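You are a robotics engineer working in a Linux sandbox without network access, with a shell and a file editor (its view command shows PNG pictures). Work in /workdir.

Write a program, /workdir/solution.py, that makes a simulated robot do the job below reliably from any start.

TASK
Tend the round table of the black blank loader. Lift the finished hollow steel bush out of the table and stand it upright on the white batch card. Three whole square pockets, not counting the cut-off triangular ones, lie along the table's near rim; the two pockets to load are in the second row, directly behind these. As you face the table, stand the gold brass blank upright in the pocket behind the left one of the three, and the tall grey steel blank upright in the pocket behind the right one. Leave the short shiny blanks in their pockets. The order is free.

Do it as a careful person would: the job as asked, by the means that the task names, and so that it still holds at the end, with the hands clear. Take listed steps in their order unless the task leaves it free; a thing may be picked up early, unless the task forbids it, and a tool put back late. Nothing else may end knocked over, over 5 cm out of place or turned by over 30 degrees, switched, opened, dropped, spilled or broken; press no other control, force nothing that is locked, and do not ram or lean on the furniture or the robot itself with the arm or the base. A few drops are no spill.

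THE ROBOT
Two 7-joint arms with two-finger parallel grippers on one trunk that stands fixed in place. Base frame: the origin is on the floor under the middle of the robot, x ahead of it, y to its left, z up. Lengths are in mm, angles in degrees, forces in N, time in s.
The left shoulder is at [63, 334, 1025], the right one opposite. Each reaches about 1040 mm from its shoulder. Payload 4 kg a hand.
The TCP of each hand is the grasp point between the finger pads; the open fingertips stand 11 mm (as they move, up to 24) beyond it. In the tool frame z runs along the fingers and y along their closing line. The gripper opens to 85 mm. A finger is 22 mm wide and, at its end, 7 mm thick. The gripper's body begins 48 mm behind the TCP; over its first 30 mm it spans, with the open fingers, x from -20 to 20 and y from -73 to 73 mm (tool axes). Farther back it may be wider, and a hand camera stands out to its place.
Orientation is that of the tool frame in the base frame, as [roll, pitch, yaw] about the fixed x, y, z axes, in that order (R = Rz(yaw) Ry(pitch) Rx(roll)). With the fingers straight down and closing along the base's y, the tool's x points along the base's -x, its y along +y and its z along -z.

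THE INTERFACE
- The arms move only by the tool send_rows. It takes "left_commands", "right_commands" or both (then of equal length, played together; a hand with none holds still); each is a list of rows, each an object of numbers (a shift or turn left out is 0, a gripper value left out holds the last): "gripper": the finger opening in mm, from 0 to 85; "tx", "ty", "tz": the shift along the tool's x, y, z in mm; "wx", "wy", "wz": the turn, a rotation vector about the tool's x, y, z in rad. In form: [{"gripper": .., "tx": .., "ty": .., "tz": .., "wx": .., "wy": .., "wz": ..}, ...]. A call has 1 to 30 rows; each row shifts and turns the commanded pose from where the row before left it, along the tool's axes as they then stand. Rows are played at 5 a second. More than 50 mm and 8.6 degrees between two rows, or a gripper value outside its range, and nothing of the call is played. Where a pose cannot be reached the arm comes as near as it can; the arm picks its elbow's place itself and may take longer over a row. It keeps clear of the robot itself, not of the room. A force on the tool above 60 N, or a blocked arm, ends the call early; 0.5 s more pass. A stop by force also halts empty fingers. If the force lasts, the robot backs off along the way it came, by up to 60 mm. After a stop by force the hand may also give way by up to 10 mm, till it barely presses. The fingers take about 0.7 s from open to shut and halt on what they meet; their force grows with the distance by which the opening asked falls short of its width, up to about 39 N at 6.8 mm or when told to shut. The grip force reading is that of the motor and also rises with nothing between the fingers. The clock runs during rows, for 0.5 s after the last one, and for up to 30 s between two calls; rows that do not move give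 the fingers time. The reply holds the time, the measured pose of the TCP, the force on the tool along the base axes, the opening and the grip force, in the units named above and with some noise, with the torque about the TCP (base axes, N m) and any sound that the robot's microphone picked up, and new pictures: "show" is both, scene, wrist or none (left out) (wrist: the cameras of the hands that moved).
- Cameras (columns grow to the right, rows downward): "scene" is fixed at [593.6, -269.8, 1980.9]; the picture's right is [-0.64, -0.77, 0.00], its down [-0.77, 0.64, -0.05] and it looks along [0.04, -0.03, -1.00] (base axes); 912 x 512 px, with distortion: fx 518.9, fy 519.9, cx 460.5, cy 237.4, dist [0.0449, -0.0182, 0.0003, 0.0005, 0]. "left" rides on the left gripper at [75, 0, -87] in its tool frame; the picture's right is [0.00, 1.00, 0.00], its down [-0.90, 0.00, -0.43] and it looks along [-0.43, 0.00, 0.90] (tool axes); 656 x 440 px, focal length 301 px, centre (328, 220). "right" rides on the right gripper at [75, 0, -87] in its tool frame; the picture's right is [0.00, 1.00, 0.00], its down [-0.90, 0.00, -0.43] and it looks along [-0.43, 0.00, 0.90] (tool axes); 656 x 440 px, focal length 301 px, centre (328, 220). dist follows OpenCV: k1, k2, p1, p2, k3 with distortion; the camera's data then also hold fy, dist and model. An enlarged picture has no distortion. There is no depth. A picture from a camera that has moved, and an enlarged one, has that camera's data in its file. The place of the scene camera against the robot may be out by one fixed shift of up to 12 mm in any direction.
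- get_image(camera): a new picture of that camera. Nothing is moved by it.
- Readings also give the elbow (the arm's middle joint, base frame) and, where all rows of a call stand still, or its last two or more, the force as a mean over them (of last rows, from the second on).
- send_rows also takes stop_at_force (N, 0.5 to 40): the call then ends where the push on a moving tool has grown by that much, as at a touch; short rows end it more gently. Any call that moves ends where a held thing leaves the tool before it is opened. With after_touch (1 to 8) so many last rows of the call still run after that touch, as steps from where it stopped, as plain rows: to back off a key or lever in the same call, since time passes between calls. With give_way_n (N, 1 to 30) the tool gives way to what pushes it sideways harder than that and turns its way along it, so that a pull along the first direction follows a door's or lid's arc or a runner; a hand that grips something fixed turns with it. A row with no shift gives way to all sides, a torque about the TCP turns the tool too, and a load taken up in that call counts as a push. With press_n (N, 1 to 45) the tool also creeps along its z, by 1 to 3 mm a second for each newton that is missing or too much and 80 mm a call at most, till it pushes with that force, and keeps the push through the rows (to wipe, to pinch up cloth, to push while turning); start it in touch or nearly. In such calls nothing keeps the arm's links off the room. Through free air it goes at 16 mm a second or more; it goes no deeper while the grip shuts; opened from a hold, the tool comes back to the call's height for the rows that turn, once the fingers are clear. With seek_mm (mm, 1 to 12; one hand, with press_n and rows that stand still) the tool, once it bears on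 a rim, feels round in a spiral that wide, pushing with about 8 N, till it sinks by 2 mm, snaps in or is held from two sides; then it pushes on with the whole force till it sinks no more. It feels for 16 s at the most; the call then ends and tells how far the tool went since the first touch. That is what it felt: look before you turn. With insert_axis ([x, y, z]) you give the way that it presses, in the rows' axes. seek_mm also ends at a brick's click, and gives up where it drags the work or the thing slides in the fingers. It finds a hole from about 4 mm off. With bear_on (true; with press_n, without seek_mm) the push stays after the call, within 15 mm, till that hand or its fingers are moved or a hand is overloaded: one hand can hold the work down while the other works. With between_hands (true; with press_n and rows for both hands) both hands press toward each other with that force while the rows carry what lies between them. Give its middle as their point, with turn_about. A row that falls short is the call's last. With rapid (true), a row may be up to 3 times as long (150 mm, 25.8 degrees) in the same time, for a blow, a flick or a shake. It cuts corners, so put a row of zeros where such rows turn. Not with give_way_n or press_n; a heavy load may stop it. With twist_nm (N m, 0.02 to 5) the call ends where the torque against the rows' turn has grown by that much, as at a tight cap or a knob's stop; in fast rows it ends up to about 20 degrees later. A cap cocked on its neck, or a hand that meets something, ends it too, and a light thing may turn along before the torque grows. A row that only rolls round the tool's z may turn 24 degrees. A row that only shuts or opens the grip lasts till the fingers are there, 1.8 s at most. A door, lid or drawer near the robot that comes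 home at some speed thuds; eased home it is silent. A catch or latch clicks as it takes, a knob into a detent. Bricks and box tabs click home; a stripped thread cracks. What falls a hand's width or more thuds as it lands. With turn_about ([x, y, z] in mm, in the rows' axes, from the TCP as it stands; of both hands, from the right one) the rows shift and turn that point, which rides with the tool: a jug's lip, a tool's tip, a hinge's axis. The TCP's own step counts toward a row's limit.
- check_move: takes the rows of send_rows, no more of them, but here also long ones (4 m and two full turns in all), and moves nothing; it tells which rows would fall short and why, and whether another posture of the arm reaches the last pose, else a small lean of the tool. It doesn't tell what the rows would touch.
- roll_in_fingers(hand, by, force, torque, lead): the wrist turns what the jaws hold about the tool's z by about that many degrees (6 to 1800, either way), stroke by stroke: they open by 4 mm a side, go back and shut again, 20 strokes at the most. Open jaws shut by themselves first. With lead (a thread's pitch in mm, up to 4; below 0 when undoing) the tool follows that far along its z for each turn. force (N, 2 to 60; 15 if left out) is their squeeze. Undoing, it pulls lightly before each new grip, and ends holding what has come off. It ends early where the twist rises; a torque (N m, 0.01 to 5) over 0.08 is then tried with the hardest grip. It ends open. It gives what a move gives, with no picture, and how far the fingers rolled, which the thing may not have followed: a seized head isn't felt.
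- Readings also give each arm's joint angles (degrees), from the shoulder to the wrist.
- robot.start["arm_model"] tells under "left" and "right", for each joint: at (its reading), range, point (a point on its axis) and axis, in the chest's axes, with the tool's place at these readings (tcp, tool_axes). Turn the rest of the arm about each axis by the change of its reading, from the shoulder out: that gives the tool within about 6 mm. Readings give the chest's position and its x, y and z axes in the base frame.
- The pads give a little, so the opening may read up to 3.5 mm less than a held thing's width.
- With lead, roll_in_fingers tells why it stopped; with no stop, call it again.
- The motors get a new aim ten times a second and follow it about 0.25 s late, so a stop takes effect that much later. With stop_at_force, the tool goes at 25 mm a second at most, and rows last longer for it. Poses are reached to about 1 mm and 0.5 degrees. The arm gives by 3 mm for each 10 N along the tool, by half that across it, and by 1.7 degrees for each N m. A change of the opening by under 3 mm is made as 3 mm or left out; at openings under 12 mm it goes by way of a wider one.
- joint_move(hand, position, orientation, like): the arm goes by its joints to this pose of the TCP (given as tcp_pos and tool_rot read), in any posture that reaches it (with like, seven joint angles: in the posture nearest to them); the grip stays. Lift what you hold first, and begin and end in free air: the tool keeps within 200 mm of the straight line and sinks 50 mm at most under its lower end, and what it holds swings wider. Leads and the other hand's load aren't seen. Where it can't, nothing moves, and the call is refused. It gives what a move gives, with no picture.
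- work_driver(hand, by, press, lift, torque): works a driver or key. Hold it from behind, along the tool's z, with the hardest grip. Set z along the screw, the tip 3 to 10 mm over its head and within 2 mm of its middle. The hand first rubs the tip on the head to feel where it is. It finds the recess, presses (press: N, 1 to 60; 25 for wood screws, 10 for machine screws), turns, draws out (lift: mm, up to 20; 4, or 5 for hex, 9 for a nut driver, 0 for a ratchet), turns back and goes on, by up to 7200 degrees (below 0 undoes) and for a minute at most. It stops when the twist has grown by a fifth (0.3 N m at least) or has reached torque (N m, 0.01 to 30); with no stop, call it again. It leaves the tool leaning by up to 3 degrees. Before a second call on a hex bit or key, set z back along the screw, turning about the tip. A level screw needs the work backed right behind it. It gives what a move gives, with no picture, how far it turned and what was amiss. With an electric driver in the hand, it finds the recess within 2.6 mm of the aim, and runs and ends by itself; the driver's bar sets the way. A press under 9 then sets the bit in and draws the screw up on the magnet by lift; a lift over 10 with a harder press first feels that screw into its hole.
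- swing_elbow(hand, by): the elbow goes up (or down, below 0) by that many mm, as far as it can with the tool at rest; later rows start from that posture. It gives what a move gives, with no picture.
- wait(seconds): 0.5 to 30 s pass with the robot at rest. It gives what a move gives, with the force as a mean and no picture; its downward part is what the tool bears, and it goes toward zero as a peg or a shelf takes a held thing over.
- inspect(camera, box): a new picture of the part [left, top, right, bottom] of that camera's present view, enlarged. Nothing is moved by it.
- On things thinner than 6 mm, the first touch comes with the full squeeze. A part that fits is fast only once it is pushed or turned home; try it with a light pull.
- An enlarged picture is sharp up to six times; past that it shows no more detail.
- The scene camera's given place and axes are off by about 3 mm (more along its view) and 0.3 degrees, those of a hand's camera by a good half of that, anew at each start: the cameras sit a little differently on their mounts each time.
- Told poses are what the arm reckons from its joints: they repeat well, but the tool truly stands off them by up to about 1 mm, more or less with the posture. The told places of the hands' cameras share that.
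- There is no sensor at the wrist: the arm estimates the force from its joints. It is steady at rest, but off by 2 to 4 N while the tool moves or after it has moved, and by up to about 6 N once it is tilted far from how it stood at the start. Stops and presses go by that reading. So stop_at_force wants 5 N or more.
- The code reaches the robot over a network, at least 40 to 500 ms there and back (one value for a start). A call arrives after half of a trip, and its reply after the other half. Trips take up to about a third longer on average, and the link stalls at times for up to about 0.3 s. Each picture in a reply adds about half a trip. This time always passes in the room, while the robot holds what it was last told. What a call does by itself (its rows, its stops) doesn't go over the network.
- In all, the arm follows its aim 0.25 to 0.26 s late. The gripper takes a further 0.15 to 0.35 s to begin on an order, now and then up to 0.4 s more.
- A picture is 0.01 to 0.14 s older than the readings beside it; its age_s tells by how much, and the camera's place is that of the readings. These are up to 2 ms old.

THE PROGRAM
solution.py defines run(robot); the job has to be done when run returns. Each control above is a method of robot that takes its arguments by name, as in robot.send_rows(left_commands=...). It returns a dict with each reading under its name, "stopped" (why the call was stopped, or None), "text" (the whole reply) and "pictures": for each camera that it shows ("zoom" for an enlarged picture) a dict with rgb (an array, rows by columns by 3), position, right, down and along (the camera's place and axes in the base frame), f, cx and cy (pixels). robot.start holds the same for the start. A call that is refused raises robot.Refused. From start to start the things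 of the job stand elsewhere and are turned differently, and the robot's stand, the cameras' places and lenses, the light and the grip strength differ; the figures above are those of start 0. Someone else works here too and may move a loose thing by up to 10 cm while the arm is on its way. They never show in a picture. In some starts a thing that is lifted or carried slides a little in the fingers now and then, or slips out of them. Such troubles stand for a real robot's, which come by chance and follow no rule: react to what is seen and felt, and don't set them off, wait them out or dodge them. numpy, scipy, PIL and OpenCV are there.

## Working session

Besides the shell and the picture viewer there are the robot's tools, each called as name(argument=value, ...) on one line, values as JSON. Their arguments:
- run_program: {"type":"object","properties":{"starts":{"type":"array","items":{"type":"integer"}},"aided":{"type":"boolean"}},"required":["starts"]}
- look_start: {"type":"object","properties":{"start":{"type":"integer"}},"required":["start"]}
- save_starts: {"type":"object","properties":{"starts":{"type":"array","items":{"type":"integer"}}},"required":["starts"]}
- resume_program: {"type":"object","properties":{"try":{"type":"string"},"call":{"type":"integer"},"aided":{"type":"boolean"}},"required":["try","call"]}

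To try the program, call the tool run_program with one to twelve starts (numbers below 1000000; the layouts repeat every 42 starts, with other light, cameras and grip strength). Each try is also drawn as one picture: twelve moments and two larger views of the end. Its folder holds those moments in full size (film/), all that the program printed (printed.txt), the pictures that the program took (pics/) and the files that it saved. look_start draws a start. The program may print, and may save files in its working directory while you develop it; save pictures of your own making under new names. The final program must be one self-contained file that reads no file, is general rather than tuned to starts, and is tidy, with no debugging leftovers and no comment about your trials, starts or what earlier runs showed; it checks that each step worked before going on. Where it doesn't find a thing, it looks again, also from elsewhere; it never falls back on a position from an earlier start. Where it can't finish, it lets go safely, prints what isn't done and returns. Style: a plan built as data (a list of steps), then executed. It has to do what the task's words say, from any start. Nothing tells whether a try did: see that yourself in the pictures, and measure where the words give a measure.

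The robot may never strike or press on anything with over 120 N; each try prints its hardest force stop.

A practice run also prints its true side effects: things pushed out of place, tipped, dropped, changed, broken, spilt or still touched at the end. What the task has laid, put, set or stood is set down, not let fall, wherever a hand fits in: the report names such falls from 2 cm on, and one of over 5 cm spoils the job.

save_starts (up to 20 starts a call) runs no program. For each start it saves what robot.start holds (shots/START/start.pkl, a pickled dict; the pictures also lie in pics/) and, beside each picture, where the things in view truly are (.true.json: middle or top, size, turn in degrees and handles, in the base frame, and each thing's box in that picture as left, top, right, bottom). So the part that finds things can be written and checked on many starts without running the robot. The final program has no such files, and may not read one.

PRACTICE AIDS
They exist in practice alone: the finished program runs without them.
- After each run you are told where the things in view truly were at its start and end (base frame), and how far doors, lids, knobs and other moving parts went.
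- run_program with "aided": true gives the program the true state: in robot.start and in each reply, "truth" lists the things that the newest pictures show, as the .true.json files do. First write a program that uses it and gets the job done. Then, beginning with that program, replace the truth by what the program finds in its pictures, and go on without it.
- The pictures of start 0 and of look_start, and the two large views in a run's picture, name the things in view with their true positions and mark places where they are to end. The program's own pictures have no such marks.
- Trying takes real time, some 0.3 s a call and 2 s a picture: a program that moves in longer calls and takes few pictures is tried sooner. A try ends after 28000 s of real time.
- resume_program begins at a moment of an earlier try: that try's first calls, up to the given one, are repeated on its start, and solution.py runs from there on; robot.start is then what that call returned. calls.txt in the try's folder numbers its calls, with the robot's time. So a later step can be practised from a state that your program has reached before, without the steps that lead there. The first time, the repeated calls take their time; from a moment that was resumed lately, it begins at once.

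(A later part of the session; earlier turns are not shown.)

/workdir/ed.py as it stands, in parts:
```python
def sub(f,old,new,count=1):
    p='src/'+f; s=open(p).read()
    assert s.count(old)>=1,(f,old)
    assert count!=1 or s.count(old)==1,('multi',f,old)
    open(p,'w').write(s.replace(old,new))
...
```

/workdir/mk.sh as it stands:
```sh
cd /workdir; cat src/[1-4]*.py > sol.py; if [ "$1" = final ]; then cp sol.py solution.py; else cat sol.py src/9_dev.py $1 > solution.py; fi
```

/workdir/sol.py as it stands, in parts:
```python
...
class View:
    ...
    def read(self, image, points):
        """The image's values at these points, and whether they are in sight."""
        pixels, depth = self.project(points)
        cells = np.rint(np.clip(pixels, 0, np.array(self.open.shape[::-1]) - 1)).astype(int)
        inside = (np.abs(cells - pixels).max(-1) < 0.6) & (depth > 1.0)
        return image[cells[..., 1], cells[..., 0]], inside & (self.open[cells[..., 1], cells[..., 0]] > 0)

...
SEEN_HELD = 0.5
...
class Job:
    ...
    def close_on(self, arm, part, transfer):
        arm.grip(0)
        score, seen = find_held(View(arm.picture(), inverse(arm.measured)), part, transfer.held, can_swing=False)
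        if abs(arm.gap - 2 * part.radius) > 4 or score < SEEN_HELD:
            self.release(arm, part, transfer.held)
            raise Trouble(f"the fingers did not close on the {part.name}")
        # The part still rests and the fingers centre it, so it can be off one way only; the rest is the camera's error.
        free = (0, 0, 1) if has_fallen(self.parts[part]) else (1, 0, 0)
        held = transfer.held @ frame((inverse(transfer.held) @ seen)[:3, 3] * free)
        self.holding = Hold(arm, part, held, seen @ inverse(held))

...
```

```bash
cd /workdir && cat src/2_vision.py; cat ed.py; cat src/9_dev.py
```

```text
# ---------------------------------------------------------------- vision

def alignment(edges, along):
    x, y = along[..., 0], along[..., 1]
    return edges[..., 0] * (y * y - x * x) - edges[..., 1] * 2 * x * y


class View:
    """A picture with its camera, prepared for matching outlines whatever the light."""

    def __init__(self, picture, from_base, hidden=()):
        self.position = apply(from_base, picture["position"])
        self.axes = from_base[:3, :3] @ np.stack([picture[key] for key in ("right", "down", "along")], 1)
        self.focal, self.centre = picture["f"], np.array([picture["cx"], picture["cy"]]) - 0.5
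        self.colour = cv2.GaussianBlur(np.log(np.asarray(picture["rgb"], np.float32) + 20.0), (0, 0), 1.0)
        self.open = np.ones(self.colour.shape[:2], np.uint8)
        for corners in hidden:
            pixels, depth = self.project(corners)
            if depth.min() > 5.0:
                cv2.fillConvexPoly(self.open, cv2.convexHull(pixels.astype(np.int32)), 0)
        self.light = self.colour.mean(2)
        self.yellow = self.colour[..., :2].mean(2) - self.colour[..., 2]
        self.glare = self.colour[..., :2].min(2) > np.log(195.0)
        layers = np.dstack([self.light, 0.5 * self.yellow])
        gx, gy = (cv2.Scharr(layers, cv2.CV_32F, *order) / 32.0 for order in ((1, 0), (0, 1)))
        energy = (gx * gx + gy * gy).sum(2)
        scale = cv2.dilate(energy, np.ones((5, 5))) + 12.0 * np.percentile(energy, 25) + 1e-5
        # Each edge as a vector at twice its normal's angle, so that its sign plays no part.
        self.edges = np.dstack([(gx * gx - gy * gy).sum(2), (2 * gx * gy).sum(2)]) / scale[..., None]
        self.wide_edges = 1.6 * cv2.GaussianBlur(self.edges, (0, 0), 1.8)
        self.shading = cv2.GaussianBlur(self.edges, (0, 0), 5.0)

    def project(self, points):
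        local = (points - self.position) @ self.axes
        return self.centre + self.focal * local[..., :2] / np.maximum(local[..., 2:], 1.0), local[..., 2]

    def read(self, image, points):
        """The image's values at these points, and whether they are in sight."""
        pixels, depth = self.project(points)
        cells = np.rint(np.clip(pixels, 0, np.array(self.open.shape[::-1]) - 1)).astype(int)
        inside = (np.abs(cells - pixels).max(-1) < 0.6) & (depth > 1.0)
        return image[cells[..., 1], cells[..., 0]], inside & (self.open[cells[..., 1], cells[..., 0]] > 0)

    def direction(self, points, tangents):
        pixels = self.project(points)[0]
        return pixels, unit(self.project(points + 0.1 * tangents)[0] - pixels)

    def agreement(self, points, tangents, wide=False, offset=0.0):
        """For each point of an outline, from -1 to 1: whether an edge runs along it there."""
        pixels, along = self.direction(points, tangents)
        edge, seen = self.read(self.wide_edges, points)
        if not wide:
            cells = [pixels[..., 1] + offset * along[..., 0], pixels[..., 0] - offset * along[..., 1]]
            edge = np.stack([map_coordinates(self.edges[..., k], cells, order=1) for k in (0, 1)], -1)
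        return alignment(edge, along) * seen, np.linalg.norm(edge, axis=-1), seen

    def streaks(self, points, tangents):
        """From -1 to 1: whether the shading round each point runs along its tangent, as on a cylinder."""
        shading, seen = self.read(self.shading, points)
        return alignment(shading, self.direction(points, tangents)[1]) * seen

    def match(self, points, tangents, weights, wide=False):
        """A smooth score to fit outlines by."""
        return (self.agreement(points, tangents, wide)[0] * weights).sum(-1) / np.maximum(weights.sum(-1), 1)

    def support(self, points, tangents, weights):
        """A strict score to believe outlines by: the share in sight that has a well-aligned edge."""
        found = False
        for offset in (-1.5, -0.5, 0.5, 1.5):
            aligned, strength, seen = self.agreement(points, tangents, offset=offset)
            found = found | ((aligned > 0.2) & (aligned > 0.9 * strength))
        return (found * weights).sum(-1) / np.maximum((seen * weights).sum(-1), 0.73 * weights.sum(-1) + 1)


def peaks(guesses, score, spacing, count):
    """The guesses that score best, each at least the spacing from the better ones."""
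    scores = np.concatenate([[]] + [score(guesses[first:first + 1000]) for first in range(0, len(guesses), 1000)])
    chosen = []
    while len(chosen) < count and len(guesses):
        chosen.append(guesses[np.argmax(scores)])
        distinct = (np.abs(guesses - chosen[-1]) > spacing).any(1)
        guesses, scores = guesses[distinct], scores[distinct]
    return chosen


def climb(score, guess, steps):
    """Pattern search for the nearest summit of a score; a step of 0 keeps that parameter."""
    moves = lattice(*[(0.0, -step, step) if step else (0.0,) for step in steps])
    size = 1.0
    for _ in range(40):
        scores = score(guess + size * moves)
        best = np.argmax(scores)
        guess = guess + size * moves[best]
        size *= 0.5 if best == 0 else 1.0
        if size < 0.1:
            break
    return scores[best], guess


def best_of(results):
    return max(results, key=lambda result: result[0], default=(0.0, None))


def table_outline():
    """Points and tangents of the near rim and of the pockets that it leaves whole or cuts off."""
    marks = []
    for row, column, side, shift in product(range(-1, 2), range(-3, 4), (-POCKET_HALF, POCKET_HALF), (-16, 0, 16)):
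        marks.append((row * PITCH + side, column * PITCH + shift, PLATE_TOP, 0, 1, 0))
        marks.append((row * PITCH + shift, column * PITCH + side, PLATE_TOP, 1, 0, 0))
    marks = [mark for mark in marks if rim_distance(np.array(mark)) < RIM_INNER - 3]
    for arc in np.radians(np.linspace(-36, 36, 110)):
        marks.append((RIM_CENTRE - RIM_OUTER * np.cos(arc), RIM_OUTER * np.sin(arc), PLATE_TOP,
                      np.sin(arc), np.cos(arc), 0))
    marks = np.array(marks)
    return apply(TABLE, marks[:, :3]), apply(TABLE, marks[:, 3:])


def turned_about_z(points, degrees):
    """The points once for each of the angles."""
    cos, sin = np.cos(np.radians(degrees))[:, None], np.sin(np.radians(degrees))[:, None]
    x, y, z = points.T
    return np.stack([cos * x - sin * y, sin * x + cos * y, z + 0 * cos], -1)


def find_loader(view, guess=None):
    """Score and (x, y, yaw) of the loader in a base-frame view; the rim tells the pockets apart."""
    points, tangents = table_outline()

    def score(places, wide=False, every=1):
        origins = np.c_[places[:, :2], np.full(len(places), POCKET_HEIGHT)]
        return view.match(origins[:, None] + turned_about_z(points[::every], places[:, 2]),
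                          turned_about_z(tangents[::every], places[:, 2]), np.ones(len(points[::every])), wide)

    guesses = [guess]
    if guess is None:
        x, y = view.position[:2]
        places = lattice(x + np.arange(150, 520, 7), y + np.arange(-280, 281, 7), np.arange(-12, 13, 2))
        guesses = peaks(places, lambda batch: score(batch, True, 3), (30, 30, 5), 8)
    guesses = [climb(lambda batch: score(batch, True), place, (3, 3, 1))[1] for place in guesses]
    return best_of(climb(score, place, (1, 1, 0.2)) for place in guesses)


def part_outline(part, middles, axes, eye):
    """Points, tangents and weights of the edges that the eye sees of a part in each of these poses."""
    height = np.sum((eye - middles) * axes, -1, keepdims=True)
    distance = np.linalg.norm(eye - middles, axis=-1, keepdims=True)
    outward = eye - middles - height * axes
    toward, across = unit(outward)[:, None], np.cross(axes, unit(outward))[:, None]
    limb = np.arccos(np.minimum(part.radius / np.maximum(np.linalg.norm(outward, axis=-1), 1e-6), 1.0))[:, None]
    middles, axes, half = middles[:, None], axes[:, None], part.height / 2
    pieces = []

    def ring(radius, level, count, near_side, weight):
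        arcs = np.linspace(-np.pi, np.pi, count, endpoint=False)
        cos, sin = np.cos(arcs)[:, None], np.sin(arcs)[:, None]
        facing = np.clip(2.5 * (height * np.trunc(level / (half - 1)) - half) / distance, 0, 1)
        seen = np.maximum(facing, near_side & (np.abs(arcs) < limb))
        pieces.append((middles + level * axes + radius * (cos * toward + sin * across),
                       cos * across - sin * toward, weight * seen))

    ring(part.radius - CHAMFER, half, 32, True, 0.8)
    ring(part.radius, half - CHAMFER, 16, True, 0.6)
    ring(part.flange - CHAMFER / 2, CHAMFER / 2 - half, 32, True, 0.6)
    if part.bore:
        ring(part.bore, half, 20, False, 1.0)
        ring(part.flange, FLANGE_HEIGHT - half, 20, True, 0.5)
    side_on = np.linalg.norm(outward, axis=-1, keepdims=True) / distance
    levels = np.linspace(-0.8 * half, 0.8 * half, 8)[:, None]
    for sign in (-1, 1):
        points = middles + levels * axes + part.radius * (np.cos(limb)[..., None] * toward
                                                          + sign * np.sin(limb)[..., None] * across)
        weight = side_on * (limb > 0) * np.full(len(levels), 0.4 * part.height / part.radius)
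        pieces.append((points, np.broadcast_to(axes, points.shape), weight))
    return [np.concatenate(piece, 1) for piece in zip(*pieces)]


def has_colour(view, part, middles, axes):
    """How much of a part in each of these poses has the part's hue; glare may be of any hue."""
    toward = unit(np.cross(np.cross(axes, view.position - middles), axes))
    level, outward = np.array([(-0.25, 0.0, 0.25, 0.5), (0.8, 0.8, 0.8, 0.0)])[..., None]
    points = middles[:, None] + part.height * level * axes[:, None] + part.radius * outward * toward[:, None]
    yellow, seen = view.read(view.yellow, points)
    glare = view.read(view.glare, points)[0]
    fits, weights = np.maximum((yellow > 0.25) == part.gold, 0.6 * glare), seen * np.where(glare, 0.2, 1.0)
    return (fits * weights).sum(1) / np.maximum(weights.sum(1), 0.2)


def part_score(view, part, middles, axes, wide=False):
    outline = part_outline(part, middles, axes, view.position)
    return view.match(*outline, wide) * np.minimum(1.0, 1.5 * has_colour(view, part, middles, axes))


def part_support(view, part, middles, axes):
    outline = part_outline(part, middles, axes, view.position)
    return view.support(*outline) * np.minimum(1.0, 1.5 * has_colour(view, part, middles, axes))


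SURFACES = {"ledge": frame((0, 0, LEDGE_TOP)), "pocket": TABLE, "plate": TABLE @ frame((0, 0, PLATE_TOP))}


def on_ledge(spots):
    between_posts = (spots[:, 1] < POSTS[0][1]) & (spots[:, 1] > POSTS[1][1])
    return ((spots[:, 0] > LEDGE_FRONT) & (spots[:, 1] > LEDGE_RIGHT) & (spots[:, 1] < LEDGE_LEFT)
            & (guard_distance(spots) > np.where(between_posts, GUARD_RADIUS - 90, GUARD_RADIUS + 10)))


def has_footing(part, surface, spots):
    if surface == "ledge":
        return on_ledge(spots)
    from_middle = np.abs(off_grid(spots[:, :2])).max(1)
    if surface == "plate":
        return (rim_distance(spots) < RIM_OUTER) & ((from_middle > POCKET_HALF - 4) | (rim_distance(spots) > RIM_INNER))
    return (from_middle < POCKET_HALF - part.radius + 5) & (rim_distance(spots) < RIM_INNER - part.radius + 5)


def spots_round(near, reach, step, surface, heights):
    """A lattice round a point, in a surface's own coordinates."""
    x, y, _ = apply(inverse(SURFACES[surface]), near)
    return lattice(np.arange(max(x - reach, LEDGE_FRONT), min(x + reach, 1.5 * PITCH), step),
                   np.arange(y - reach, y + reach, step), heights)


def pose_about(part, middle, axis):
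    """A blank's foot is whichever end is lower."""
    axis = axis if part.bore or axis @ TABLE_UP > 0 else -axis
    return standing(middle - axis * part.height / 2, axis)


def find_upright(view, part, near, reach, surfaces=tuple(SURFACES)):
    """Scores and poses of the best matches for a part that stands within reach of a point."""
    results = []
    step = np.clip(np.linalg.norm(view.position - near) * 2.4 / view.focal, 1.2, 4.0)
    for surface in surfaces:
        def poses(spots, ground=SURFACES[surface]):
            """A spot's fourth value, if it has one, is how much nearer the camera sits than it is told to."""
            middles = apply(ground, spots[:, :3])
            nearer = np.clip(spots[:, 3:], -6, 6).sum(1, keepdims=True)
            return middles + nearer * unit(view.position - middles), np.tile(ground[:3, 2], (len(spots), 1))

        def score(spots, wide=False, poses=poses):
            return part_score(view, part, *poses(spots), wide)

        spots = spots_round(near, reach, step, surface, [part.height / 2])
        spots = spots[has_footing(part, surface, spots)]
        spots = spots[has_colour(view, part, *poses(spots)) > 0.2]
        for spot in peaks(spots, lambda batch: score(batch, True), 6, 5):
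            value, spot = best_of(climb(score, np.r_[spot, nearer], (step / 2, step / 2, 0, 1)) for nearer in (-2, 2))
            value = (value + 2 * part_support(view, part, *poses(spot[None]))[0]) / 3
            middles, axes = poses(spot[None, :3])
            results.append((value, pose_about(part, middles[0], axes[0])))
    return results


def shading_score(view, part, middles, axes):
    """Whether streaks run along the side of a part in each of these poses, and end with it."""
    across = np.cross(axes, unit(view.position - middles))
    half = part.height / 2
    inside = lattice((-0.8, -0.3, 0.3, 0.8), np.linspace(4 - half, half - 4, 5))
    aside, level = np.r_[inside, lattice((-1.25, 1.25), np.linspace(10 - half, half - 4, 4)),
                         lattice((-0.6, 0, 0.6), (-half - 5, half + 5))].T[..., None]
    bulge = np.sqrt(np.maximum(1 - aside ** 2, 0))
    outward = aside * unit(across)[:, None] + bulge * np.cross(unit(across), axes)[:, None]
    streaks = view.agreement(middles[:, None] + level * axes[:, None] + part.radius * outward, axes[:, None], True)[0]
    contrast = streaks[:, :len(inside)].mean(1) - np.maximum(streaks[:, len(inside):], 0).mean(1)
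    return contrast * np.linalg.norm(across, axis=1)


def gap_to_table(part, middles, axes):
    """How far a part in each of these poses floats over the table; below 0, how far it sinks in."""
    across = unit(np.cross(axes, (0.0, 1.0, 0.01)))
    arc, level = lattice(np.radians(np.arange(0, 360, 36)), np.linspace(0, part.height, 7)).T[..., None]
    outward = np.cos(arc) * across[:, None] + np.sin(arc) * np.cross(axes, across)[:, None]
    hull = on_table(middles[:, None] + (level - part.height / 2) * axes[:, None]
                    + np.where(level < FLANGE_HEIGHT, part.flange, part.radius) * outward)
    from_wall = np.minimum(POCKET_HALF - np.abs(off_grid(hull[..., :2])).max(-1), RIM_INNER - rim_distance(hull))
    from_plate = np.maximum.reduce([hull[..., 2] - PLATE_TOP, from_wall, rim_distance(hull) - RIM_OUTER])
    return np.minimum(from_plate, hull[..., 2]).min(1)


def tumbled_score(views, part, surface, middles, axes, wide=False):
    seen = np.mean([part_score(view, part, middles, axes, wide) + shading_score(view, part, middles, axes) / 2
                    for view in views], 0)
    return seen if surface == "ledge" else seen - np.maximum(np.abs(gap_to_table(part, middles, axes)) - 3, 0) / 50


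def fit_tumbled(views, part, surface, middle, axis):
    """Score and pose of a tumbled part near a guess; its slant on the table takes more than one view."""
    level = unit(np.cross(UP, axis))
    can_slant = surface != "ledge" and len(views) > 1

    def poses(moves):
        return middle + moves[:, :3], unit(axis + moves[:, 3:] @ np.array([level, np.cross(axis, level)]))

    def score(moves, wide=False):
        return tumbled_score(views, part, surface, *poses(moves), wide)

    _, move = climb(lambda moves: score(moves, True), np.zeros(5), (2, 2, 2 * can_slant, 0.08, 0.08 * can_slant))
    near = (-3, -1.5, 0, 1.5, 3)
    moves = move + lattice(near, near, near, [0], np.linspace(-0.3, 0.3, 7) if can_slant else [0])
    value, move = climb(score, moves[np.argmax(score(moves))], (0.7, 0.7, 0.7, 0.03, 0.03 * can_slant))
    middles, axes = poses(move[None] * (1, 1, can_slant, 1, 1))
    return value, pose_about(part, middles[0], axes[0])


def find_tumbled(views, part, near, reach, surfaces=("ledge", "pocket")):
    """Scores and poses of the best matches for a part that lies on the ledge, or is lodged anyhow on the table."""
    results = []
    for surface in surfaces:
        if surface == "ledge":
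            spots = spots_round(near, reach, 4.0, surface, [(part.radius + part.flange) / 2])
            spots = spots[on_ledge(spots)]
            slants = [90 + np.degrees((part.flange - part.radius) / (part.height - FLANGE_HEIGHT))]
        else:
            spots = spots_round(near, reach, 4.5, surface, np.arange(PLATE_TOP, PLATE_TOP + part.height / 2 + 3, 6))
            spots = spots[rim_distance(spots) < RIM_OUTER]
            slants = (0.1, 18, 34, 48, 62, 76, 90)
        axes = np.array([turn("yz", (slant, heading))[:, 2] for slant in slants
                         for heading in np.arange(0, 360 if part.bore or slant < 90 else 180,
                                                  (10 if slant > 20 else 19) / np.sin(np.radians(slant)))])
        end_on = axes[:, 2] > 0.9
        middles, axes = apply(SURFACES[surface], spots), axes @ SURFACES[surface][:3, :3].T
        middles = middles[has_colour(views[0], part, middles, 0 * middles) > 0.2]
        streaks = np.mean([view.streaks(middles[:, None], axes[None]) for view in views], 0)
        where, how = np.nonzero((streaks > 0.12) | end_on)
        guesses = peaks(np.c_[middles[where], axes[how]],
                        lambda batch: tumbled_score(views, part, surface, batch[:, :3], batch[:, 3:], True),
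                        (6, 6, 8, 0.25, 0.25, 0.25), 8)
        results += [fit_tumbled(views, part, surface, guess[:3], guess[3:]) for guess in guesses]
    return results


def find_held(view, part, held, can_swing=True):
    """Score and pose of a part that was last at the given pose, in a tool-frame view.

    Between flat pads it slides along its axis most readily; it may also shift, and swing about the closing line.
    """
    closing = np.array([0.0, 1.0, 0.0])
    top, at_pads = apply(held, (0, 0, part.height)), inverse(held)[2, 3]
    sight = unit(top - view.position)
    ways = np.array([sight, np.cross(sight, closing), closing])
    usual = part_outline(part, middle_of(part, held)[None], held[None, :3, 2], view.position)[2].sum()

    def poses(moves):
        """A move is the top's shift along the three ways, and a swing about the top."""
        axes = turn("y", moves[:, 3:]) @ held[:3, 2]
        return top + moves[:, :3] @ ways - axes * part.height / 2, axes

    def score(moves, wide=False):
        middles, axes = poses(moves)
        points, tangents, weights = part_outline(part, middles, axes, view.position)
        slip = apply(inverse(held), middles + axes * (at_pads - part.height / 2)) - (0, 0, at_pads)
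        doubt = np.tanh(np.abs(np.c_[slip, moves[:, 3]]) / 4.0) @ (0.04, 0.04, 0.03, 0.08)
        return (view.match(points, tangents, weights, wide) - 0.1) * weights.sum(1) / usual - doubt

    reach = (np.arange(-12, part.height * 0.7, 2.0), np.arange(-part.height / 2, 17.0), [0]) if can_swing else (
        np.arange(-6, 7.0, 1.5), np.arange(-8, 8.1, 0.7), np.arange(-4.2, 4.3, 0.7))
    shifts = lattice(*reach) @ np.array([-held[:3, 2], held[:3, 0], closing]) @ np.linalg.inv(ways)
    moves = np.c_[shifts, np.zeros(len(shifts))]
    guesses = [np.zeros(4)] + peaks(moves, lambda batch: score(batch, True), (3, 2, 2, 1), 5)
    for guess in guesses[1:3] if can_swing else ():
        swings = guess + lattice([0], [0], [0], np.arange(-60, 61, 2))
        guesses += peaks(swings, lambda batch: score(batch, True), (1, 1, 1, 8), 2)
    _, move = best_of(climb(score, guess, (2.0, 0.5, 0.4, 2.0 * can_swing)) for guess in guesses)
    middles, axes = poses(move[None])
    return (view.support(*part_outline(part, middles, axes, view.position))[0],
            frame(middles[0] - axes[0] * part.height / 2, turn("y", move[3]) @ held[:3, :3]))


def find_card(view):
    """Score and pose of the white card, from the step in brightness along its border."""
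    marks = [(x, side * CARD_HALF[1], 0, 0, side, 0) for x in np.linspace(-58, 58, 12) for side in (-1, 1)]
    marks += [(side * CARD_HALF[0], y, 0, side, 0, 0) for y in np.linspace(-33, 33, 8) for side in (-1, 1)]
    border, outward = np.split(np.array(marks, float), 2, axis=1)
    level = LEDGE_TOP + CARD_THICKNESS

    def score(places, width):
        origins = np.c_[places[:, :2], np.full(len(places), level)][:, None]
        inner, inner_seen = view.read(view.light, origins + turned_about_z(border - width * outward, places[:, 2]))
        outer, outer_seen = view.read(view.light, origins + turned_about_z(border + width * outward, places[:, 2]))
        return (np.tanh((inner - outer) / 0.4) * (inner_seen & outer_seen)).mean(1)

    spots = lattice(np.arange(LEDGE_FRONT + 10, 100, 6), np.arange(LEDGE_RIGHT, LEDGE_LEFT, 6), [level])
    spots = spots[on_ledge(spots)]
    light, seen = view.read(view.light, spots[:, None] + lattice((-25, 0, 25), (-25, 0, 25), [0]))
    if not seen.any():
        return 0.0, None
    spots = spots[((light > np.median(light[seen]) + 0.35) & seen).sum(1) >= 3]
    places = (spots[:, None] * (1, 1, 0) + lattice([0], [0], np.arange(0, 180, 9))).reshape(-1, 3)
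    if not len(places):
        return 0.0, None
    guesses = peaks(places, lambda batch: score(batch, 7), 20, 4)
    value, place = best_of(climb(lambda batch: (score(batch, 2) + score(batch, 5)) / 2, guess, (3, 3, 3))
                           for guess in guesses)
    return value, frame((place[0], place[1], level), turn("z", place[2]))


def sub(f,old,new,count=1):
    p='src/'+f; s=open(p).read()
    assert s.count(old)>=1,(f,old)
    assert count!=1 or s.count(old)==1,('multi',f,old)
    open(p,'w').write(s.replace(old,new))
def span(f,a,b,new):
    p='src/'+f; s=open(p).read(); i=s.index(a); j=s.index(b,i) if b else len(s)
    open(p,'w').write(s[:i]+new+s[j:])
H,V,P,J,D='1_head.py','2_vision.py','3_plan.py','4_job.py','9_dev.py'


# ======== development logger
import pickle as _pk, time as _tm, traceback as _tb
_f=open('log.txt','w'); _S={'t':0,'truth':{},'n':0,'O':None,'job':None}
np.set_printoptions(suppress=True,precision=1,linewidth=200)
def _log(*a): _f.write('%6.1f '%_S['t']+' '.join(str(x) for x in a)+'\n'); _f.flush()
_print=print
def print(*a):
    _log('PRINT',*a)
    if 'Not done' in a[0] or 'Giving' in a[0]: _print(a[0][:70])
_N={'steel blank':'steel blank','brass blank':'brass blank','bush':'turned bush'}
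class _Rob:
    def __init__(s,r):
        s.r=r; s.start=r.start; s.Refused=r.Refused; s.k=0; s.upd(r.start)
    def upd(s,rep):
        _S['t']=rep.get('time',_S['t'])
        for x in rep.get('truth') or []:
            o=_S['truth'].get(x['name']); j=_S['job']
            if x['name']=='first loading pocket': _S['O']=np.array(x['top'])-[0,92,0]
            if o and 'centre' in x and 'short' not in x['name'] and np.linalg.norm(np.subtract(o['centre'],x['centre']))>3.5 and not(j and j.holding and _N[j.holding[1].name]==x['name']):
                _log('MOVED',x['name'],o['centre']-_S['O'],x['centre']-_S['O'],x['tilt'],x['yaw'])
            _S['truth'][x['name']]=x
    def __getattr__(s,n):
        def f(**k):
            s.k+=1; rep=getattr(s.r,n)(**k); s.upd(rep); j=_S['job']
            for c in (rep.get('pictures') or {}).values():
                a=j.arms.get(k.get('camera'))
                d=dict(c); d['rgb']=cv2.imencode('.png',c['rgb'])[1]; d['truth']=dict(_S['truth']); d['O']=_S['O']
                if a: d.update(tool=a.measured,gap=a.gap,side=a.side,from_base=a.from_base,hold=j.holding and (j.holding[1].name,j.holding[2],j.holding[3]))
                _pk.dump(d,open('q%03d.pkl'%_S['n'],'wb')); _S['n']+=1
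            if n in('send_rows','joint_move','swing_elbow'):
                h=k.get('hand') or ('left' if 'left_commands' in k else 'right'); a=j.arms[h]
                T=frame(rep[h+'_tcp_pos'],turn('xyz',rep[h+'_tool_rot'])); P=a.from_base@T; z=P[:3,2]; ex=''
                if j.holding and _N[j.holding[1].name] in _S['truth']:
                    x=_S['truth'][_N[j.holding[1].name]]; H=T@j.holding[2]
                    ex='HELDERR %s tilt %d/%.0f'%(apply(inverse(H),x['centre'])-[0,0,j.holding[1].height/2],x['tilt'],angle_between(H[:3,2],UP))
                _log('#%d'%s.k,h[0],n[:4],len(k.get(h+'_commands',[])),P[:3,3],'az %.0f ln %.0f'%(np.degrees(np.arctan2(z[1],z[0])),angle_between(z,-UP)),'g',rep[h+'_finger_gap'],'F',np.array(rep[h+'_wrist_force']),'q',np.round(rep[h+'_joint angles']).astype(int),'el',np.round(np.subtract(rep[h+'_elbow'],SHOULDERS[h])).astype(int),ex,('STOP '+rep['stopped'][30:70]) if rep['stopped'] else '',rep.get('heard',''))
            return rep
        return f
def _wrap(name,fmt):
    g=globals()[name]
    def w(*a,**k):
        t=_tm.process_time(); r=g(*a,**k); _log('   ',name,'pic',_S['n']-1,fmt(r,*a),'(%.1fs)'%(_tm.process_time()-t)); return r
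    globals()[name]=w
def _err(name,p):
    x=_S['truth'].get(name)
    return '' if x is None else 'err %s'%(apply(inverse(_S['job'].arms['right'].from_base),p)-x['centre'])
def _fp(r,v,p,*a):
    r=best_of(r) if isinstance(r,list) else r
    return '%s %s %.2f '%(p.name,a[1] if np.ndim(a[1])==0 else '',r[0])+('' if r[1] is None else '%s ax %s %s'%(middle_of(p,r[1]),r[1][:3,2],_err(_N[p.name],middle_of(p,r[1]))))
_wrap('find_upright',_fp)
_ft=fit_tumbled
def fit_tumbled(*a):
    r=_ft(*a)
    if _tb.extract_stack(limit=2)[0].name=='look_again': _log('    fit_tumbled pic',_S['n']-1,_fp(r,*a))
    return r
_wrap('find_tumbled',lambda r,v,*a:'nv%d '%len(v)+_fp(r,v,*a))
_wrap('find_card',lambda r,*a:'%.2f '%r[0]+('' if r[1] is None else '%s %s'%(r[1][:2,3],_err('batch card',r[1][:3,3]))))
_wrap('find_loader',lambda r,*a:'%.2f %s %s'%(r[0],r[1],_S['O']))
_wrap('find_held',lambda r,v,p,h,*a:'%.2f d %s ang %.1f'%(r[0],apply(inverse(h),middle_of(p,r[1]))-[0,0,p.height/2],angle_between(h[:3,2],r[1][:3,2])))
_wrap('plan_transfer',lambda r,p,s,g,sh,side,*a:'%s %s->%s '%(side,s[:3,3],g[:3,3])+('None' if r is None else 'cost %.1f lean %.0f tcp %s'%(r.cost,angle_between(r.held[:3,2],-UP),inverse(r.held)[:3,3])))
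_mv=Arm.move
def _m(s,*a,**k):
    r=_mv(s,*a,**k)
    if r=='the arm fell short': _log('FORCED fell short')
    return r
Arm.move=_m
_hf=Arm.has_flipped
def _h(s):
    r=_hf(s)
    if r: _log('FORCED flipped',s.joints)
    return r
Arm.has_flipped=_h
_ch=Job.choose
def _c(s,st):
    r=_ch(s,st); _log('CHOSE',st.part.name,r.reach.side,r.reach.wrist,r.stages[0].poses[0][:3,3],r.stages[-1].poses[0][:3,3],'%.1f'%r.cost); return r
Job.choose=_c
_init=Job.__init__
def _i(s,r): _S['job']=s; _init(s,r)
Job.__init__=_i
_run=run
def run(robot):
    try: _run(_Rob(robot))
    except Exception: _log('CRASH',_tb.format_exc()); raise
    if _S['O'] is not None:
        for n in ('steel blank','brass blank'): _log('END',n,on_table(_S['truth'][n]['centre']-_S['O']),_S['truth'][n]['tilt'])
        _log('END bush',np.subtract(_S['truth']['turned bush']['centre'],_S['truth']['batch card']['centre']),_S['truth']['turned bush']['tilt'])
```

```bash
cd /workdir && cat shw.sh lg.py; ls runs | tail -30; ls runs/013_start12 | head -30
```

```text
awk -v a=$2 -v b=$3 '$1>=a && $1<=b' runs/$1/log.txt | grep -v -E "plan_tr| 115 " | sed 's/ el \[[^]]*\]//; s/  */ /g' | cut -c1-${4:-160}; echo
import sys,re,numpy as np
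def nums(s): return np.array([float(x) for x in s.split()])
for d in sys.argv[1:]:
    L=open(d+'/log.txt').read().split('\n'); print('==',d); prev=''; Q=[]; sw=0; minp=[]; 
    for k,l in enumerate(L):
        t=l[:7]
        m=re.search(r'#(\d+) (\w) (\w+) (\d+) (\[.*?\]) (az \S+ ln \S+) g (\S+) F (\[.*?\]) q \[(.*?)\]',l)
        if m:
            prev=l; pm=m; Q.append(nums(m.group(9))) if int(m.group(1))>4 else 0; sw+=m.group(3)=='swin'
            z=nums(m.group(5)[1:-1]); F=nums(m.group(8)[1:-1])
            if ('STOP' in l and 'force on the tool changed' not in l) or np.linalg.norm(F)>14: print(t,'#'+m.group(1),m.group(5),m.group(6),'F',m.group(8),l[l.find('STOP'):][:40] if 'STOP' in l else '')
        elif 'find_held' in l and 'HELDERR' in prev:
            h=re.search(r'pic (\d+) (\S+) d \[(.*)\] ang (\S+)',l)
            if np.linalg.norm(nums(h.group(3)))>5 or float(h.group(4))>3 or float(h.group(2))<.55: print(t,'held',h.group(0),'#'+pm.group(1),'at',pm.group(5),prev[prev.find('HELDERR')+8:].strip()[:36])
        elif 'plan_tr' in l:
            pass
        elif re.search('CHOSE|PRINT|MOVED|CRASH|FORCED',l) or not re.match(r' *\d',l) and l: print(re.sub(r'(?<=\S) +',' ',l[:150]))
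    Q=np.array(Q); print('   swings',sw,'qmin',Q.min(0),'qmax',Q.max(0)); print('  ',' '.join(re.sub(r' +',' ',l[11:]) for l in L if ' END ' in l))
011_start56
011_start57
011_start60
011_start61
011_start62
011_start63
012_start44
012_start46
012_start47
012_start48
012_start49
012_start50
012_start54
012_start58
012_start59
012_start64
012_start65
012_start66
013_start0
013_start12
013_start16
013_start2
013_start24
013_start28
013_start4
013_start5
013_start53
013_start6
013_start7
013_start8
calls.txt
film
film.png
log.txt
pics
printed.txt
q000.pkl
q001.pkl
q002.pkl
q003.pkl
q004.pkl
q005.pkl
q006.pkl
q007.pkl
q008.pkl
q009.pkl
q010.pkl
q011.pkl
q012.pkl
q013.pkl
q014.pkl
q015.pkl
q016.pkl
q017.pkl
q018.pkl
q019.pkl
q020.pkl
q021.pkl
q022.pkl
q023.pkl
```

```bash
cd /workdir && python lg.py runs/013_start12 runs/013_start28 | cut -c1-220
```

```text
== runs/013_start12
  44.4 CHOSE steel blank right up [-178.1 634.8 -96. ] [ 0. -92. 0.] 13.7
 131.4 CHOSE bush right up [-13.1 95.2 -3.5] [-203. -325. -96.] 14.2
 155.4  held pic 36 0.94 d [-7.8 -0.1 -8.7] ang 0.0 #88 at [-79.8 102.7  51.7] [-11.1  -0.8  -8.3] tilt 16/15
 157.5  #90 [-81.7 102.9  58.5] az 31 ln 69 F [ 2.  -2.2  0.8] STOP  the held thing left the tool; the 
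 161.3 PRINT bush to the ledge: the bush slipped out of the fingers
 357.0 CHOSE bush right down [-78.2 88. -4.4] [-203. -325. -96.] 40.1
 357.0 FORCED flipped [-103.4, -30.2, -150.5, 93.5, 14.2, 41.6, -62.2]
 395.2 PRINT bush to the ledge: the fingers did not close on the bush
 395.2 CHOSE bush right down [-79.1 88.4 -4.4] [-203. -325. -96.] 39.9
 409.5 PRINT bush to the ledge: the fingers did not close on the bush
 409.5 CHOSE bush right down [-79.3 81.4 -4.4] [-203. -325. -96.] 41.6
 424.0 PRINT bush to the ledge: the fingers did not close on the bush
 424.0 CHOSE bush right down [-79.6 83.2 -4.3] [-203. -325. -96.] 35.7
 438.4 PRINT bush to the ledge: the fingers did not close on the bush
 438.4 CHOSE bush right down [-79.6 83.2 -4.3] [-203. -325. -96.] 35.3
 452.1 PRINT bush to the ledge: the fingers did not close on the bush
 452.1 CHOSE bush right down [-79.5 83.5 -4.3] [-203. -325. -96.] 36.1
 465.7 PRINT bush to the ledge: the fingers did not close on the bush
 465.7 CHOSE bush right down [-79.5 83. -4.3] [-203. -325. -96.] 34.9
 479.1 PRINT bush to the ledge: the fingers did not close on the bush
 479.1 CHOSE bush right down [-79.6 83.2 -4.3] [-203. -325. -96.] 35.0
 493.1 PRINT bush to the ledge: the fingers did not close on the bush
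 493.1 CHOSE bush right down [-79.9 83.4 -4.3] [-203. -325. -96.] 35.3
 507.5 PRINT bush to the ledge: the fingers did not close on the bush
 507.5 CHOSE bush right down [-79.7 83.2 -4.3] [-203. -325. -96.] 35.1
 522.0 PRINT bush to the ledge: the fingers did not close on the bush
 522.0 CHOSE bush right down [-80.1 83. -4.3] [-203. -325. -96.] 35.0
 536.2 PRINT bush to the ledge: the fingers did not close on the bush
 536.2 CHOSE brass blank left up [-188.7 792.8 -96. ] [-203. 225. -96.] 8.4
 561.2  held pic 108 0.81 d [ -0.3  -0.1 -10.8] ang 0.0 #285 at [-194.6  797.6  -49.3] [ -1.4  -0.2 -11.2] tilt 0/0
 568.4 CHOSE brass blank left up [-190.9 794.1 -96. ] [-203. 225. -96.] 8.5
 614.6 CHOSE brass blank right up [-202.9 225.3 -96. ] [ 0. 92. 0.] 10.8
 652.5  held pic 133 0.84 d [  8.5   0.3 -12.1] ang 0.2 #342 at [-206.2  133.3  -40.3] [  4.7  -0.3 -12.2] tilt 0/0
 659.7 CHOSE brass blank right up [-195.8 142.9 -96. ] [ 0. 92. 0.] 11.0
 677.5  held pic 140 0.84 d [ -0.6   0.2 -11.5] ang 0.0 #358 at [-201.   145.9  -41.7] [ -3.1   0.  -10.8] tilt 0/0
 684.5 CHOSE brass blank right up [-196.7 142.7 -96. ] [ 0. 92. 0.] 11.0
 724.1 CHOSE bush right down [-79.9 83.2 -4.3] [-195.5 513.2 -94. ] 39.8
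 755.7 PRINT bush to the card: the fingers did not close on the bush
 755.7 CHOSE bush right down [-80. 83.3 -4.3] [-195.5 513.2 -94. ] 40.2
 770.1 PRINT bush to the card: the fingers did not close on the bush
 770.1 CHOSE bush right down [-80.2 83.5 -4.3] [-195.5 513.2 -94. ] 40.0
 784.3 PRINT bush to the card: the fingers did not close on the bush
 784.3 CHOSE bush right down [-79.6 83.2 -4.2] [-195.5 513.2 -94. ] 40.0
 799.2 PRINT bush to the card: the fingers did not close on the bush
 799.2 CHOSE bush right down [-80. 83.5 -4.2] [-195.5 513.2 -94. ] 40.7
 813.3 PRINT bush to the card: the fingers did not close on the bush
 813.3 CHOSE bush right down [-79.7 83.5 -4.2] [-195.5 513.2 -94. ] 40.1
 827.4 PRINT bush to the card: the fingers did not close on the bush
 827.4 CHOSE bush right down [-79.8 82.6 -4.2] [-195.5 513.2 -94. ] 39.3
 841.8 PRINT bush to the card: the fingers did not close on the bush
 841.8 CHOSE bush right down [-80.2 83.4 -4.1] [-195.5 513.2 -94. ] 40.3
 856.0 PRINT bush to the card: the fingers did not close on the bush
 856.0 CHOSE bush right down [-79.9 83.2 -4.1] [-195.5 513.2 -94. ] 39.6
 871.5 PRINT bush to the card: the fingers did not close on the bush
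 871.5 CHOSE bush right down [-79.7 83.1 -4.1] [-195.5 513.2 -94. ] 39.8
 886.0 PRINT bush to the card: the fingers did not close on the bush
 886.0 CHOSE bush right down [-79.8 83.2 -4. ] [-195.5 513.2 -94. ] 39.6
 901.1 PRINT bush to the card: the fingers did not close on the bush
 901.1 CHOSE bush right down [-79.8 83.2 -4. ] [-195.5 513.2 -94. ] 39.9
 915.4 PRINT bush to the card: the fingers did not close on the bush
1140.0 CHOSE bush right down [-80.9 82.6 -5.1] [-196.6 511. -94. ] 24.7
1140.0 FORCED flipped [-91.6, -33.2, -130.0, 97.0, -4.1, 38.9, -45.7]
1169.0 PRINT bush to the card: the fingers did not close on the bush
1169.0 CHOSE bush right down [-80.3 80.5 -5. ] [-196.6 511. -94. ] 38.7
1185.2 PRINT bush to the card: the fingers did not close on the bush
1185.2 CHOSE bush right down [-81.1 83.1 -5. ] [-196.6 511. -94. ] 24.8
1200.9 PRINT bush to the card: the fingers did not close on the bush
1200.9 CHOSE bush right down [-80.2 81.1 -5. ] [-196.6 511. -94. ] 24.8
1215.4 PRINT bush to the card: the fingers did not close on the bush
1215.4 CHOSE bush right down [-80.2 80.5 -5. ] [-196.6 511. -94. ] 24.8
1230.4 PRINT bush to the card: the fingers did not close on the bush
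1230.4 CHOSE bush right down [-79.9 80.9 -5. ] [-196.6 511. -94. ] 40.1
1246.1 PRINT bush to the card: the fingers did not close on the bush
1246.1 CHOSE bush right down [-80.9 83.5 -5. ] [-196.6 511. -94. ] 41.0
1260.4 PRINT bush to the card: the fingers did not close on the bush
1260.4 CHOSE bush right down [-80.9 83.2 -5. ] [-196.6 511. -94. ] 24.8
1276.9 PRINT bush to the card: the fingers did not close on the bush
1276.9 CHOSE bush right down [-79.9 80.9 -4.9] [-196.6 511. -94. ] 40.3
1292.5 PRINT bush to the card: the fingers did not close on the bush
1292.5 CHOSE bush right down [-80.2 80.9 -4.9] [-196.6 511. -94. ] 41.5
1306.3 PRINT bush to the card: the fingers did not close on the bush
1306.3 CHOSE bush right down [-80.9 83.3 -4.9] [-196.6 511. -94. ] 40.8
1320.5 PRINT bush to the card: the fingers did not close on the bush
1320.5 CHOSE bush right down [-80.8 83.2 -4.9] [-196.6 511. -94. ] 24.8
1336.5 PRINT bush to the card: the fingers did not close on the bush
1535.7 CHOSE bush right down [-79.9 82.5 -5. ] [-196.6 510.6 -94. ] 41.0
1559.5 PRINT bush to the card: the fingers did not close on the bush
1559.5 CHOSE bush right down [-80.4 83.6 -5. ] [-196.6 510.6 -94. ] 41.3
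1574.0 PRINT bush to the card: the fingers did not close on the bush
1574.0 CHOSE bush right down [-80.1 81.5 -5. ] [-196.6 510.6 -94. ] 32.3
1589.1 PRINT bush to the card: the fingers did not close on the bush
1589.1 CHOSE bush right down [-80.6 83.1 -5. ] [-196.6 510.6 -94. ] 39.8
1604.0 PRINT bush to the card: the fingers did not close on the bush
1604.0 CHOSE bush right down [-80.8 83.1 -5. ] [-196.6 510.6 -94. ] 39.9
1618.2 PRINT bush to the card: the fingers did not close on the bush
1618.2 CHOSE bush right down [-80.9 83.1 -5. ] [-196.6 510.6 -94. ] 39.5
1632.2 PRINT bush to the card: the fingers did not close on the bush
1632.2 CHOSE bush right down [-80.2 83.1 -5. ] [-196.6 510.6 -94. ] 39.8
1646.1 PRINT bush to the card: the fingers did not close on the bush
1646.1 CHOSE bush right down [-80.6 83.1 -4.9] [-196.6 510.6 -94. ] 39.6
1659.5 PRINT bush to the card: the fingers did not close on the bush
1659.5 CHOSE bush right down [-80.4 82.6 -4.9] [-196.6 510.6 -94. ] 39.4
1673.2 PRINT bush to the card: the fingers did not close on the bush
1673.2 CHOSE bush right down [-80.2 83. -4.9] [-196.6 510.6 -94. ] 39.5
1686.5 PRINT bush to the card: the fingers did not close on the bush
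1686.5 CHOSE bush right down [-80.2 83. -4.9] [-196.6 510.6 -94. ] 39.4
1699.9 PRINT bush to the card: the fingers did not close on the bush
1699.9 CHOSE bush right down [-80.6 82.9 -4.9] [-196.6 510.6 -94. ] 39.2
1713.4 PRINT bush to the card: the fingers did not close on the bush
1760.8 PRINT Not done: bush to the card
   swings 10 qmin [-103.  -36. -150.   74. -144.  -74. -128.] qmax [ 82.  58.  42. 139. 150.  69. 148.]
   steel blank [ -2.2 -93. 30.6] 15 brass blank [ 0.4 91. 40.3] 15 bush [ 97. -430. 96.] 75
== runs/013_start28
  43.4 CHOSE steel blank right up [-179.9 606.6 -96. ] [ 0. -92. 0.] 14.7
 129.7 CHOSE bush right up [-13.1 94.4 -3.5] [-203. -325. -96.] 15.0
 152.9  #92 [-80.9 105.7  49.9] az 0 ln 71 F [ 2.6  1.  -0.5] STOP  the held thing left the tool; the 
 156.6 PRINT bush to the ledge: the bush slipped out of the fingers
 339.6 CHOSE bush right down [-81.4 85.5 -5.4] [-203. -325. -96.] 33.8
 397.8  held pic 72 0.72 d [-17.7  -0.8 -10.4] ang 0.0 #198 at [-214.6  -51.2  -56.8] [-12.3   0.4 -10.1] tilt 0/0
 407.5 PRINT bush to the ledge: the bush is not where it was
 407.5 FORCED flipped [-63.7, 34.7, -22.3, 126.4, 103.6, -49.1, 152.8]
 416.4 FORCED fell short
 431.6 CHOSE brass blank right up [-193.5 690.4 -96. ] [ 0. 92. 0.] 10.2
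 452.6 CHOSE brass blank right up [-196.3 671.5 -96. ] [ 0. 92. 0.] 9.3
 508.8 CHOSE bush right up [-192.9 -32.9 -96. ] [-191.8 504.6 -94. ] 12.1
 524.1  held pic 105 0.98 d [ -9.    0.2 -10.9] ang 0.2 #281 at [-207.6   48.2  -54.7] [-10.1  -0.5 -10.8] tilt 0/0
 531.2 CHOSE bush right up [-210.5 46.8 -96. ] [-195.5 496.4 -94. ] 10.3
   swings 12 qmin [ -90.  -40.  -83.   75. -165.  -72.  -93.] qmax [ 66.  74.  38. 140. 176. 103. 176.]
   steel blank [ -1.2 -92. 30.3] 15 brass blank [-10. 92. 39.9] 15 bush [-3. -1. 21.] 0
```

```bash
cd /workdir && sh shw.sh 013_start12 131 165 260; sh shw.sh 013_start28 129 160 260
```

```text
 131.4 #71 r send 9 [-91.4 -91.5 91. ] az 0 ln 78 g 60.0 F [ 2.2 -0.1 0.1] q [-33 36 -15 128 22 -59 2] 
 131.4 find_card pic 28 0.00 (0.0s)
 131.4 find_upright pic 28 steel blank 15 0.72 [ -8.2 -92.8 28.9] ax [-0.3 -0. 1. ] err [ 3.7 -1.4 -0.1] (0.2s)
 131.4 CHOSE bush right up [-13.1 95.2 -3.5] [-203. -325. -96.] 14.2
 134.8 #73 r send 6 [-85.6 51.1 99.5] az 35 ln 68 g 60.0 F [ 0.3 -4. 2.5] q [-37 34 -23 111 79 -40 -25] 
 136.2 #74 r send 1 [-85.4 51.4 100.3] az 35 ln 68 g 52.0 F [-0.1 -3.4 2.5] q [-37 34 -23 111 79 -40 -25] 
 136.2 find_upright pic 29 bush 15 0.80 [-17.1 97.8 16.1] ax [-0.3 -0. 1. ] err [3.9 1.2 0.1] (0.5s)
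 138.8 #76 r send 5 [-59.3 71.1 53.2] az 35 ln 68 g 52.0 F [ 1. -2.6 2. ] q [-32 41 -22 110 70 -39 -15] 
 138.8 find_upright pic 30 bush 15 0.79 [-17.1 98. 16.1] ax [-0.3 -0. 1. ] err [4. 1.4 0.1] (0.6s)
 142.3 #78 r send 9 [-27.5 94.4 37.5] az 35 ln 68 g 52.0 F [ 0.4 -4.1 2.7] q [-28 45 -22 105 66 -37 -13] 
 142.3 find_upright pic 31 bush 15 0.82 [-17.4 98. 16. ] ax [-0.3 -0. 1. ] err [3.6 1.4 0. ] (0.5s)
 145.1 #80 r send 1 [-27.4 93.9 37.8] az 35 ln 68 g 31.5 F [ 1.4 -3.3 3.1] q [-28 45 -22 105 66 -38 -12] 
 145.1 find_held pic 32 0.92 d [-0.3 -1.5 -0.9] ang 0.0 (0.2s)
 147.9 #82 r send 7 [-16.5 88.1 43.8] az 35 ln 68 g 31.5 F [ 0.2 -3.2 1.2] q [-28 45 -23 103 69 -36 -16] HELDERR [-3.6 0.1 0.5] tilt 15/15 
 147.9 find_held pic 33 0.95 d [0.1 0.1 0. ] ang 0.0 (0.4s)
 150.4 #84 r send 5 [-21.7 88. 66.1] az 35 ln 68 g 31.5 F [ 1.4 -3.2 0.4] q [-29 42 -24 103 71 -35 -20] HELDERR [-3.2 -0. 1.2] tilt 15/15 
 150.4 find_held pic 34 0.98 d [-0.5 0.1 0.6] ang 1.0 (0.4s)
 152.7 #86 r send 4 [-45.1 87.8 60.2] az 35 ln 68 g 31.5 F [ 0.8 -2.2 -0.4] q [-30 41 -23 108 68 -37 -15] HELDERR [-4.2 -0.3 1.2] tilt 15/15 
 152.7 find_held pic 35 0.97 d [-0.6 -0. 1.2] ang 0.8 (0.4s)
 155.4 find_held pic 36 0.94 d [-7.8 -0.1 -8.7] ang 0.0 (0.4s)
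 157.5 #90 r send 2 [-81.7 102.9 58.5] az 31 ln 69 g 0.0 F [ 2. -2.2 0.8] q [-27 37 -21 118 51 -41 -3] HELDERR [-35. 5.1 -17.4] tilt 77/15 STOP the held thing left the tool; the comma 
 159.6 #92 r send 1 [-81.6 102.9 58.7] az 31 ln 69 g 52.0 F [ 2.1 -2.2 0.9] q [-27 37 -21 118 51 -41 -3] 
 161.3 PRINT bush to the ledge: the bush slipped out of the fingers
 164.5 #94 r send 10 [-317. 10.6 269.8] az 3 ln 52 g 52.0 F [ 0.3 -0.1 0.7] q [ -63 -28 -24 119 125 -54 -118] 

 129.7 #75 r send 9 [-88.5 -67.1 96.8] az -19 ln 78 g 60.1 F [ 3.5 0.4 -1.3] q [ 14 33 7 130 -29 -61 0] 
 129.7 find_card pic 30 0.00 (0.0s)
 129.7 find_upright pic 30 steel blank 15 0.72 [ -8.6 -90.7 28.8] ax [-0.3 -0. 1. ] err [-0.3 2.2 -0.2] (0.2s)
 129.7 CHOSE bush right up [-13.1 94.4 -3.5] [-203. -325. -96.] 15.0
 133.2 #77 r send 6 [-101.6 94.4 95.9] az -0 ln 71 g 60.1 F [ 2.9 0.2 -0.5] q [ 23 27 3 128 -26 -48 10] 
 134.5 #78 r send 1 [-101.6 94.2 96.2] az -0 ln 71 g 52.1 F [ 3. 0. -0.3] q [ 23 27 3 128 -26 -48 10] 
 134.5 find_upright pic 31 bush 15 0.78 [-17.1 95.5 16.1] ax [-0.3 -0. 1. ] err [-0.1 1.4 0.1] (0.5s)
 137.1 #80 r send 5 [-68.7 95.4 50.7] az 0 ln 71 g 52.1 F [ 2.8 1.5 -0.9] q [ 20 36 2 124 -22 -52 6] 
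 137.1 find_upright pic 32 bush 15 0.82 [-16.7 95.2 16.2] ax [-0.3 -0. 1. ] err [0.2 1.1 0.2] (0.4s)
 140.3 #82 r send 9 [-28.5 95.1 37.9] az 0 ln 71 g 52.1 F [ 2.2 1.1 -1.1] q [ 19 40 3 117 -20 -49 6] 
 140.3 find_upright pic 33 bush 15 0.80 [-17. 95.3 16.2] ax [-0.3 -0. 1. ] err [0. 1.1 0.2] (0.4s)
 142.8 #84 r send 1 [-28.8 95.1 38.1] az 0 ln 71 g 31.7 F [ 2.6 0.4 -0.5] q [ 19 40 3 117 -20 -50 6] 
 142.8 find_held pic 34 0.89 d [ 0. 0.9 -1.8] ang 0.0 (0.2s)
 145.3 #86 r send 6 [-18.3 92.4 43.6] az -0 ln 71 g 31.7 F [ 2.2 0.1 -3.4] q [ 18 40 3 116 -20 -47 7] HELDERR [-0.7 -0.2 -0.2] tilt 15/15 
 145.3 find_held pic 35 0.94 d [ 0.2 -0.1 0.1] ang 0.0 (0.3s)
 147.8 #88 r send 5 [-23.7 92.1 65.6] az -0 ln 71 g 31.7 F [ 2.6 1. -2.1] q [ 19 37 4 116 -21 -44 8] HELDERR [-0.3 0.1 -0.4] tilt 15/15 
 147.8 find_held pic 36 0.90 d [ 0.4 0. -0.5] ang 0.0 (0.4s)
 150.1 #90 r send 4 [-46.3 92.4 59.6] az 0 ln 71 g 31.7 F [ 2.9 0.6 -2.7] q [ 19 36 3 120 -21 -48 7] HELDERR [-0.7 -0.3 -0.2] tilt 15/15 
 150.1 find_held pic 37 0.92 d [ 0.3 -0.4 -0. ] ang 0.2 (0.4s)
 152.9 #92 r send 5 [-80.9 105.7 49.9] az 0 ln 71 g 0.0 F [ 2.6 1. -0.5] q [ 23 36 2 126 -24 -54 6] HELDERR [-36.2 -29.6 -18.9] tilt 76/15 STOP the held thing left the tool; the comma 
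 154.9 #94 r send 1 [-80.9 105.6 50.2] az 0 ln 71 g 52.1 F [ 2.4 1.3 -0.7] q [ 23 36 2 126 -24 -54 6] 
 156.6 #95 r send 5 [-80.9 105.4 120. ] az 0 ln 71 g 52.1 F [ 1.4 1.4 -1. ] q [ 24 25 4 123 -29 -41 13] 
 156.6 PRINT bush to the ledge: the bush slipped out of the fingers
```

```bash
cd /workdir && python - <<'E'
from ed import *
sub(J,"if abs(arm.gap - 2 * part.radius) > 4 or score < SEEN_HELD:","if not 2 * part.radius - 4 < arm.gap < 2 * part.flange + 4 or score < SEEN_HELD:")
E
sh mk.sh && python -c "import ast;ast.parse(open('solution.py').read())" && awk 'length>120' sol.py; sed -n 1,8p runs/013_start12/calls.txt; grep -n "" runs/013_start12/calls.txt | sed -n 150,175p | cut -c1-120
```

```text
1 5.7 s send_rows
2 7.0 s swing_elbow
3 15.3 s joint_move
4 18.0 s send_rows
5 28.8 s joint_move
6 29.1 s get_image
7 33.2 s send_rows
8 33.5 s get_image
150:150 328.2 s get_image
151:151 329.9 s send_rows
152:152 330.1 s get_image
153:153 333.4 s send_rows
154:154 333.7 s get_image
155:155 340.5 s send_rows
156:156 341.6 s send_rows
157:157 343.8 s joint_move
158:158 347.9 s send_rows
159:159 349.5 s send_rows
160:160 349.8 s get_image
161:161 351.7 s send_rows
162:162 351.9 s get_image
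163:163 355.2 s send_rows
164:164 357.0 s swing_elbow
165:165 357.2 s get_image
166:166 365.1 s send_rows
167:167 367.2 s send_rows
168:168 370.3 s swing_elbow
169:169 378.5 s joint_move
170:170 381.3 s send_rows
171:171 382.9 s send_rows
172:172 383.1 s get_image
173:173 385.3 s send_rows
174:174 385.5 s get_image
175:175 388.3 s send_rows
```

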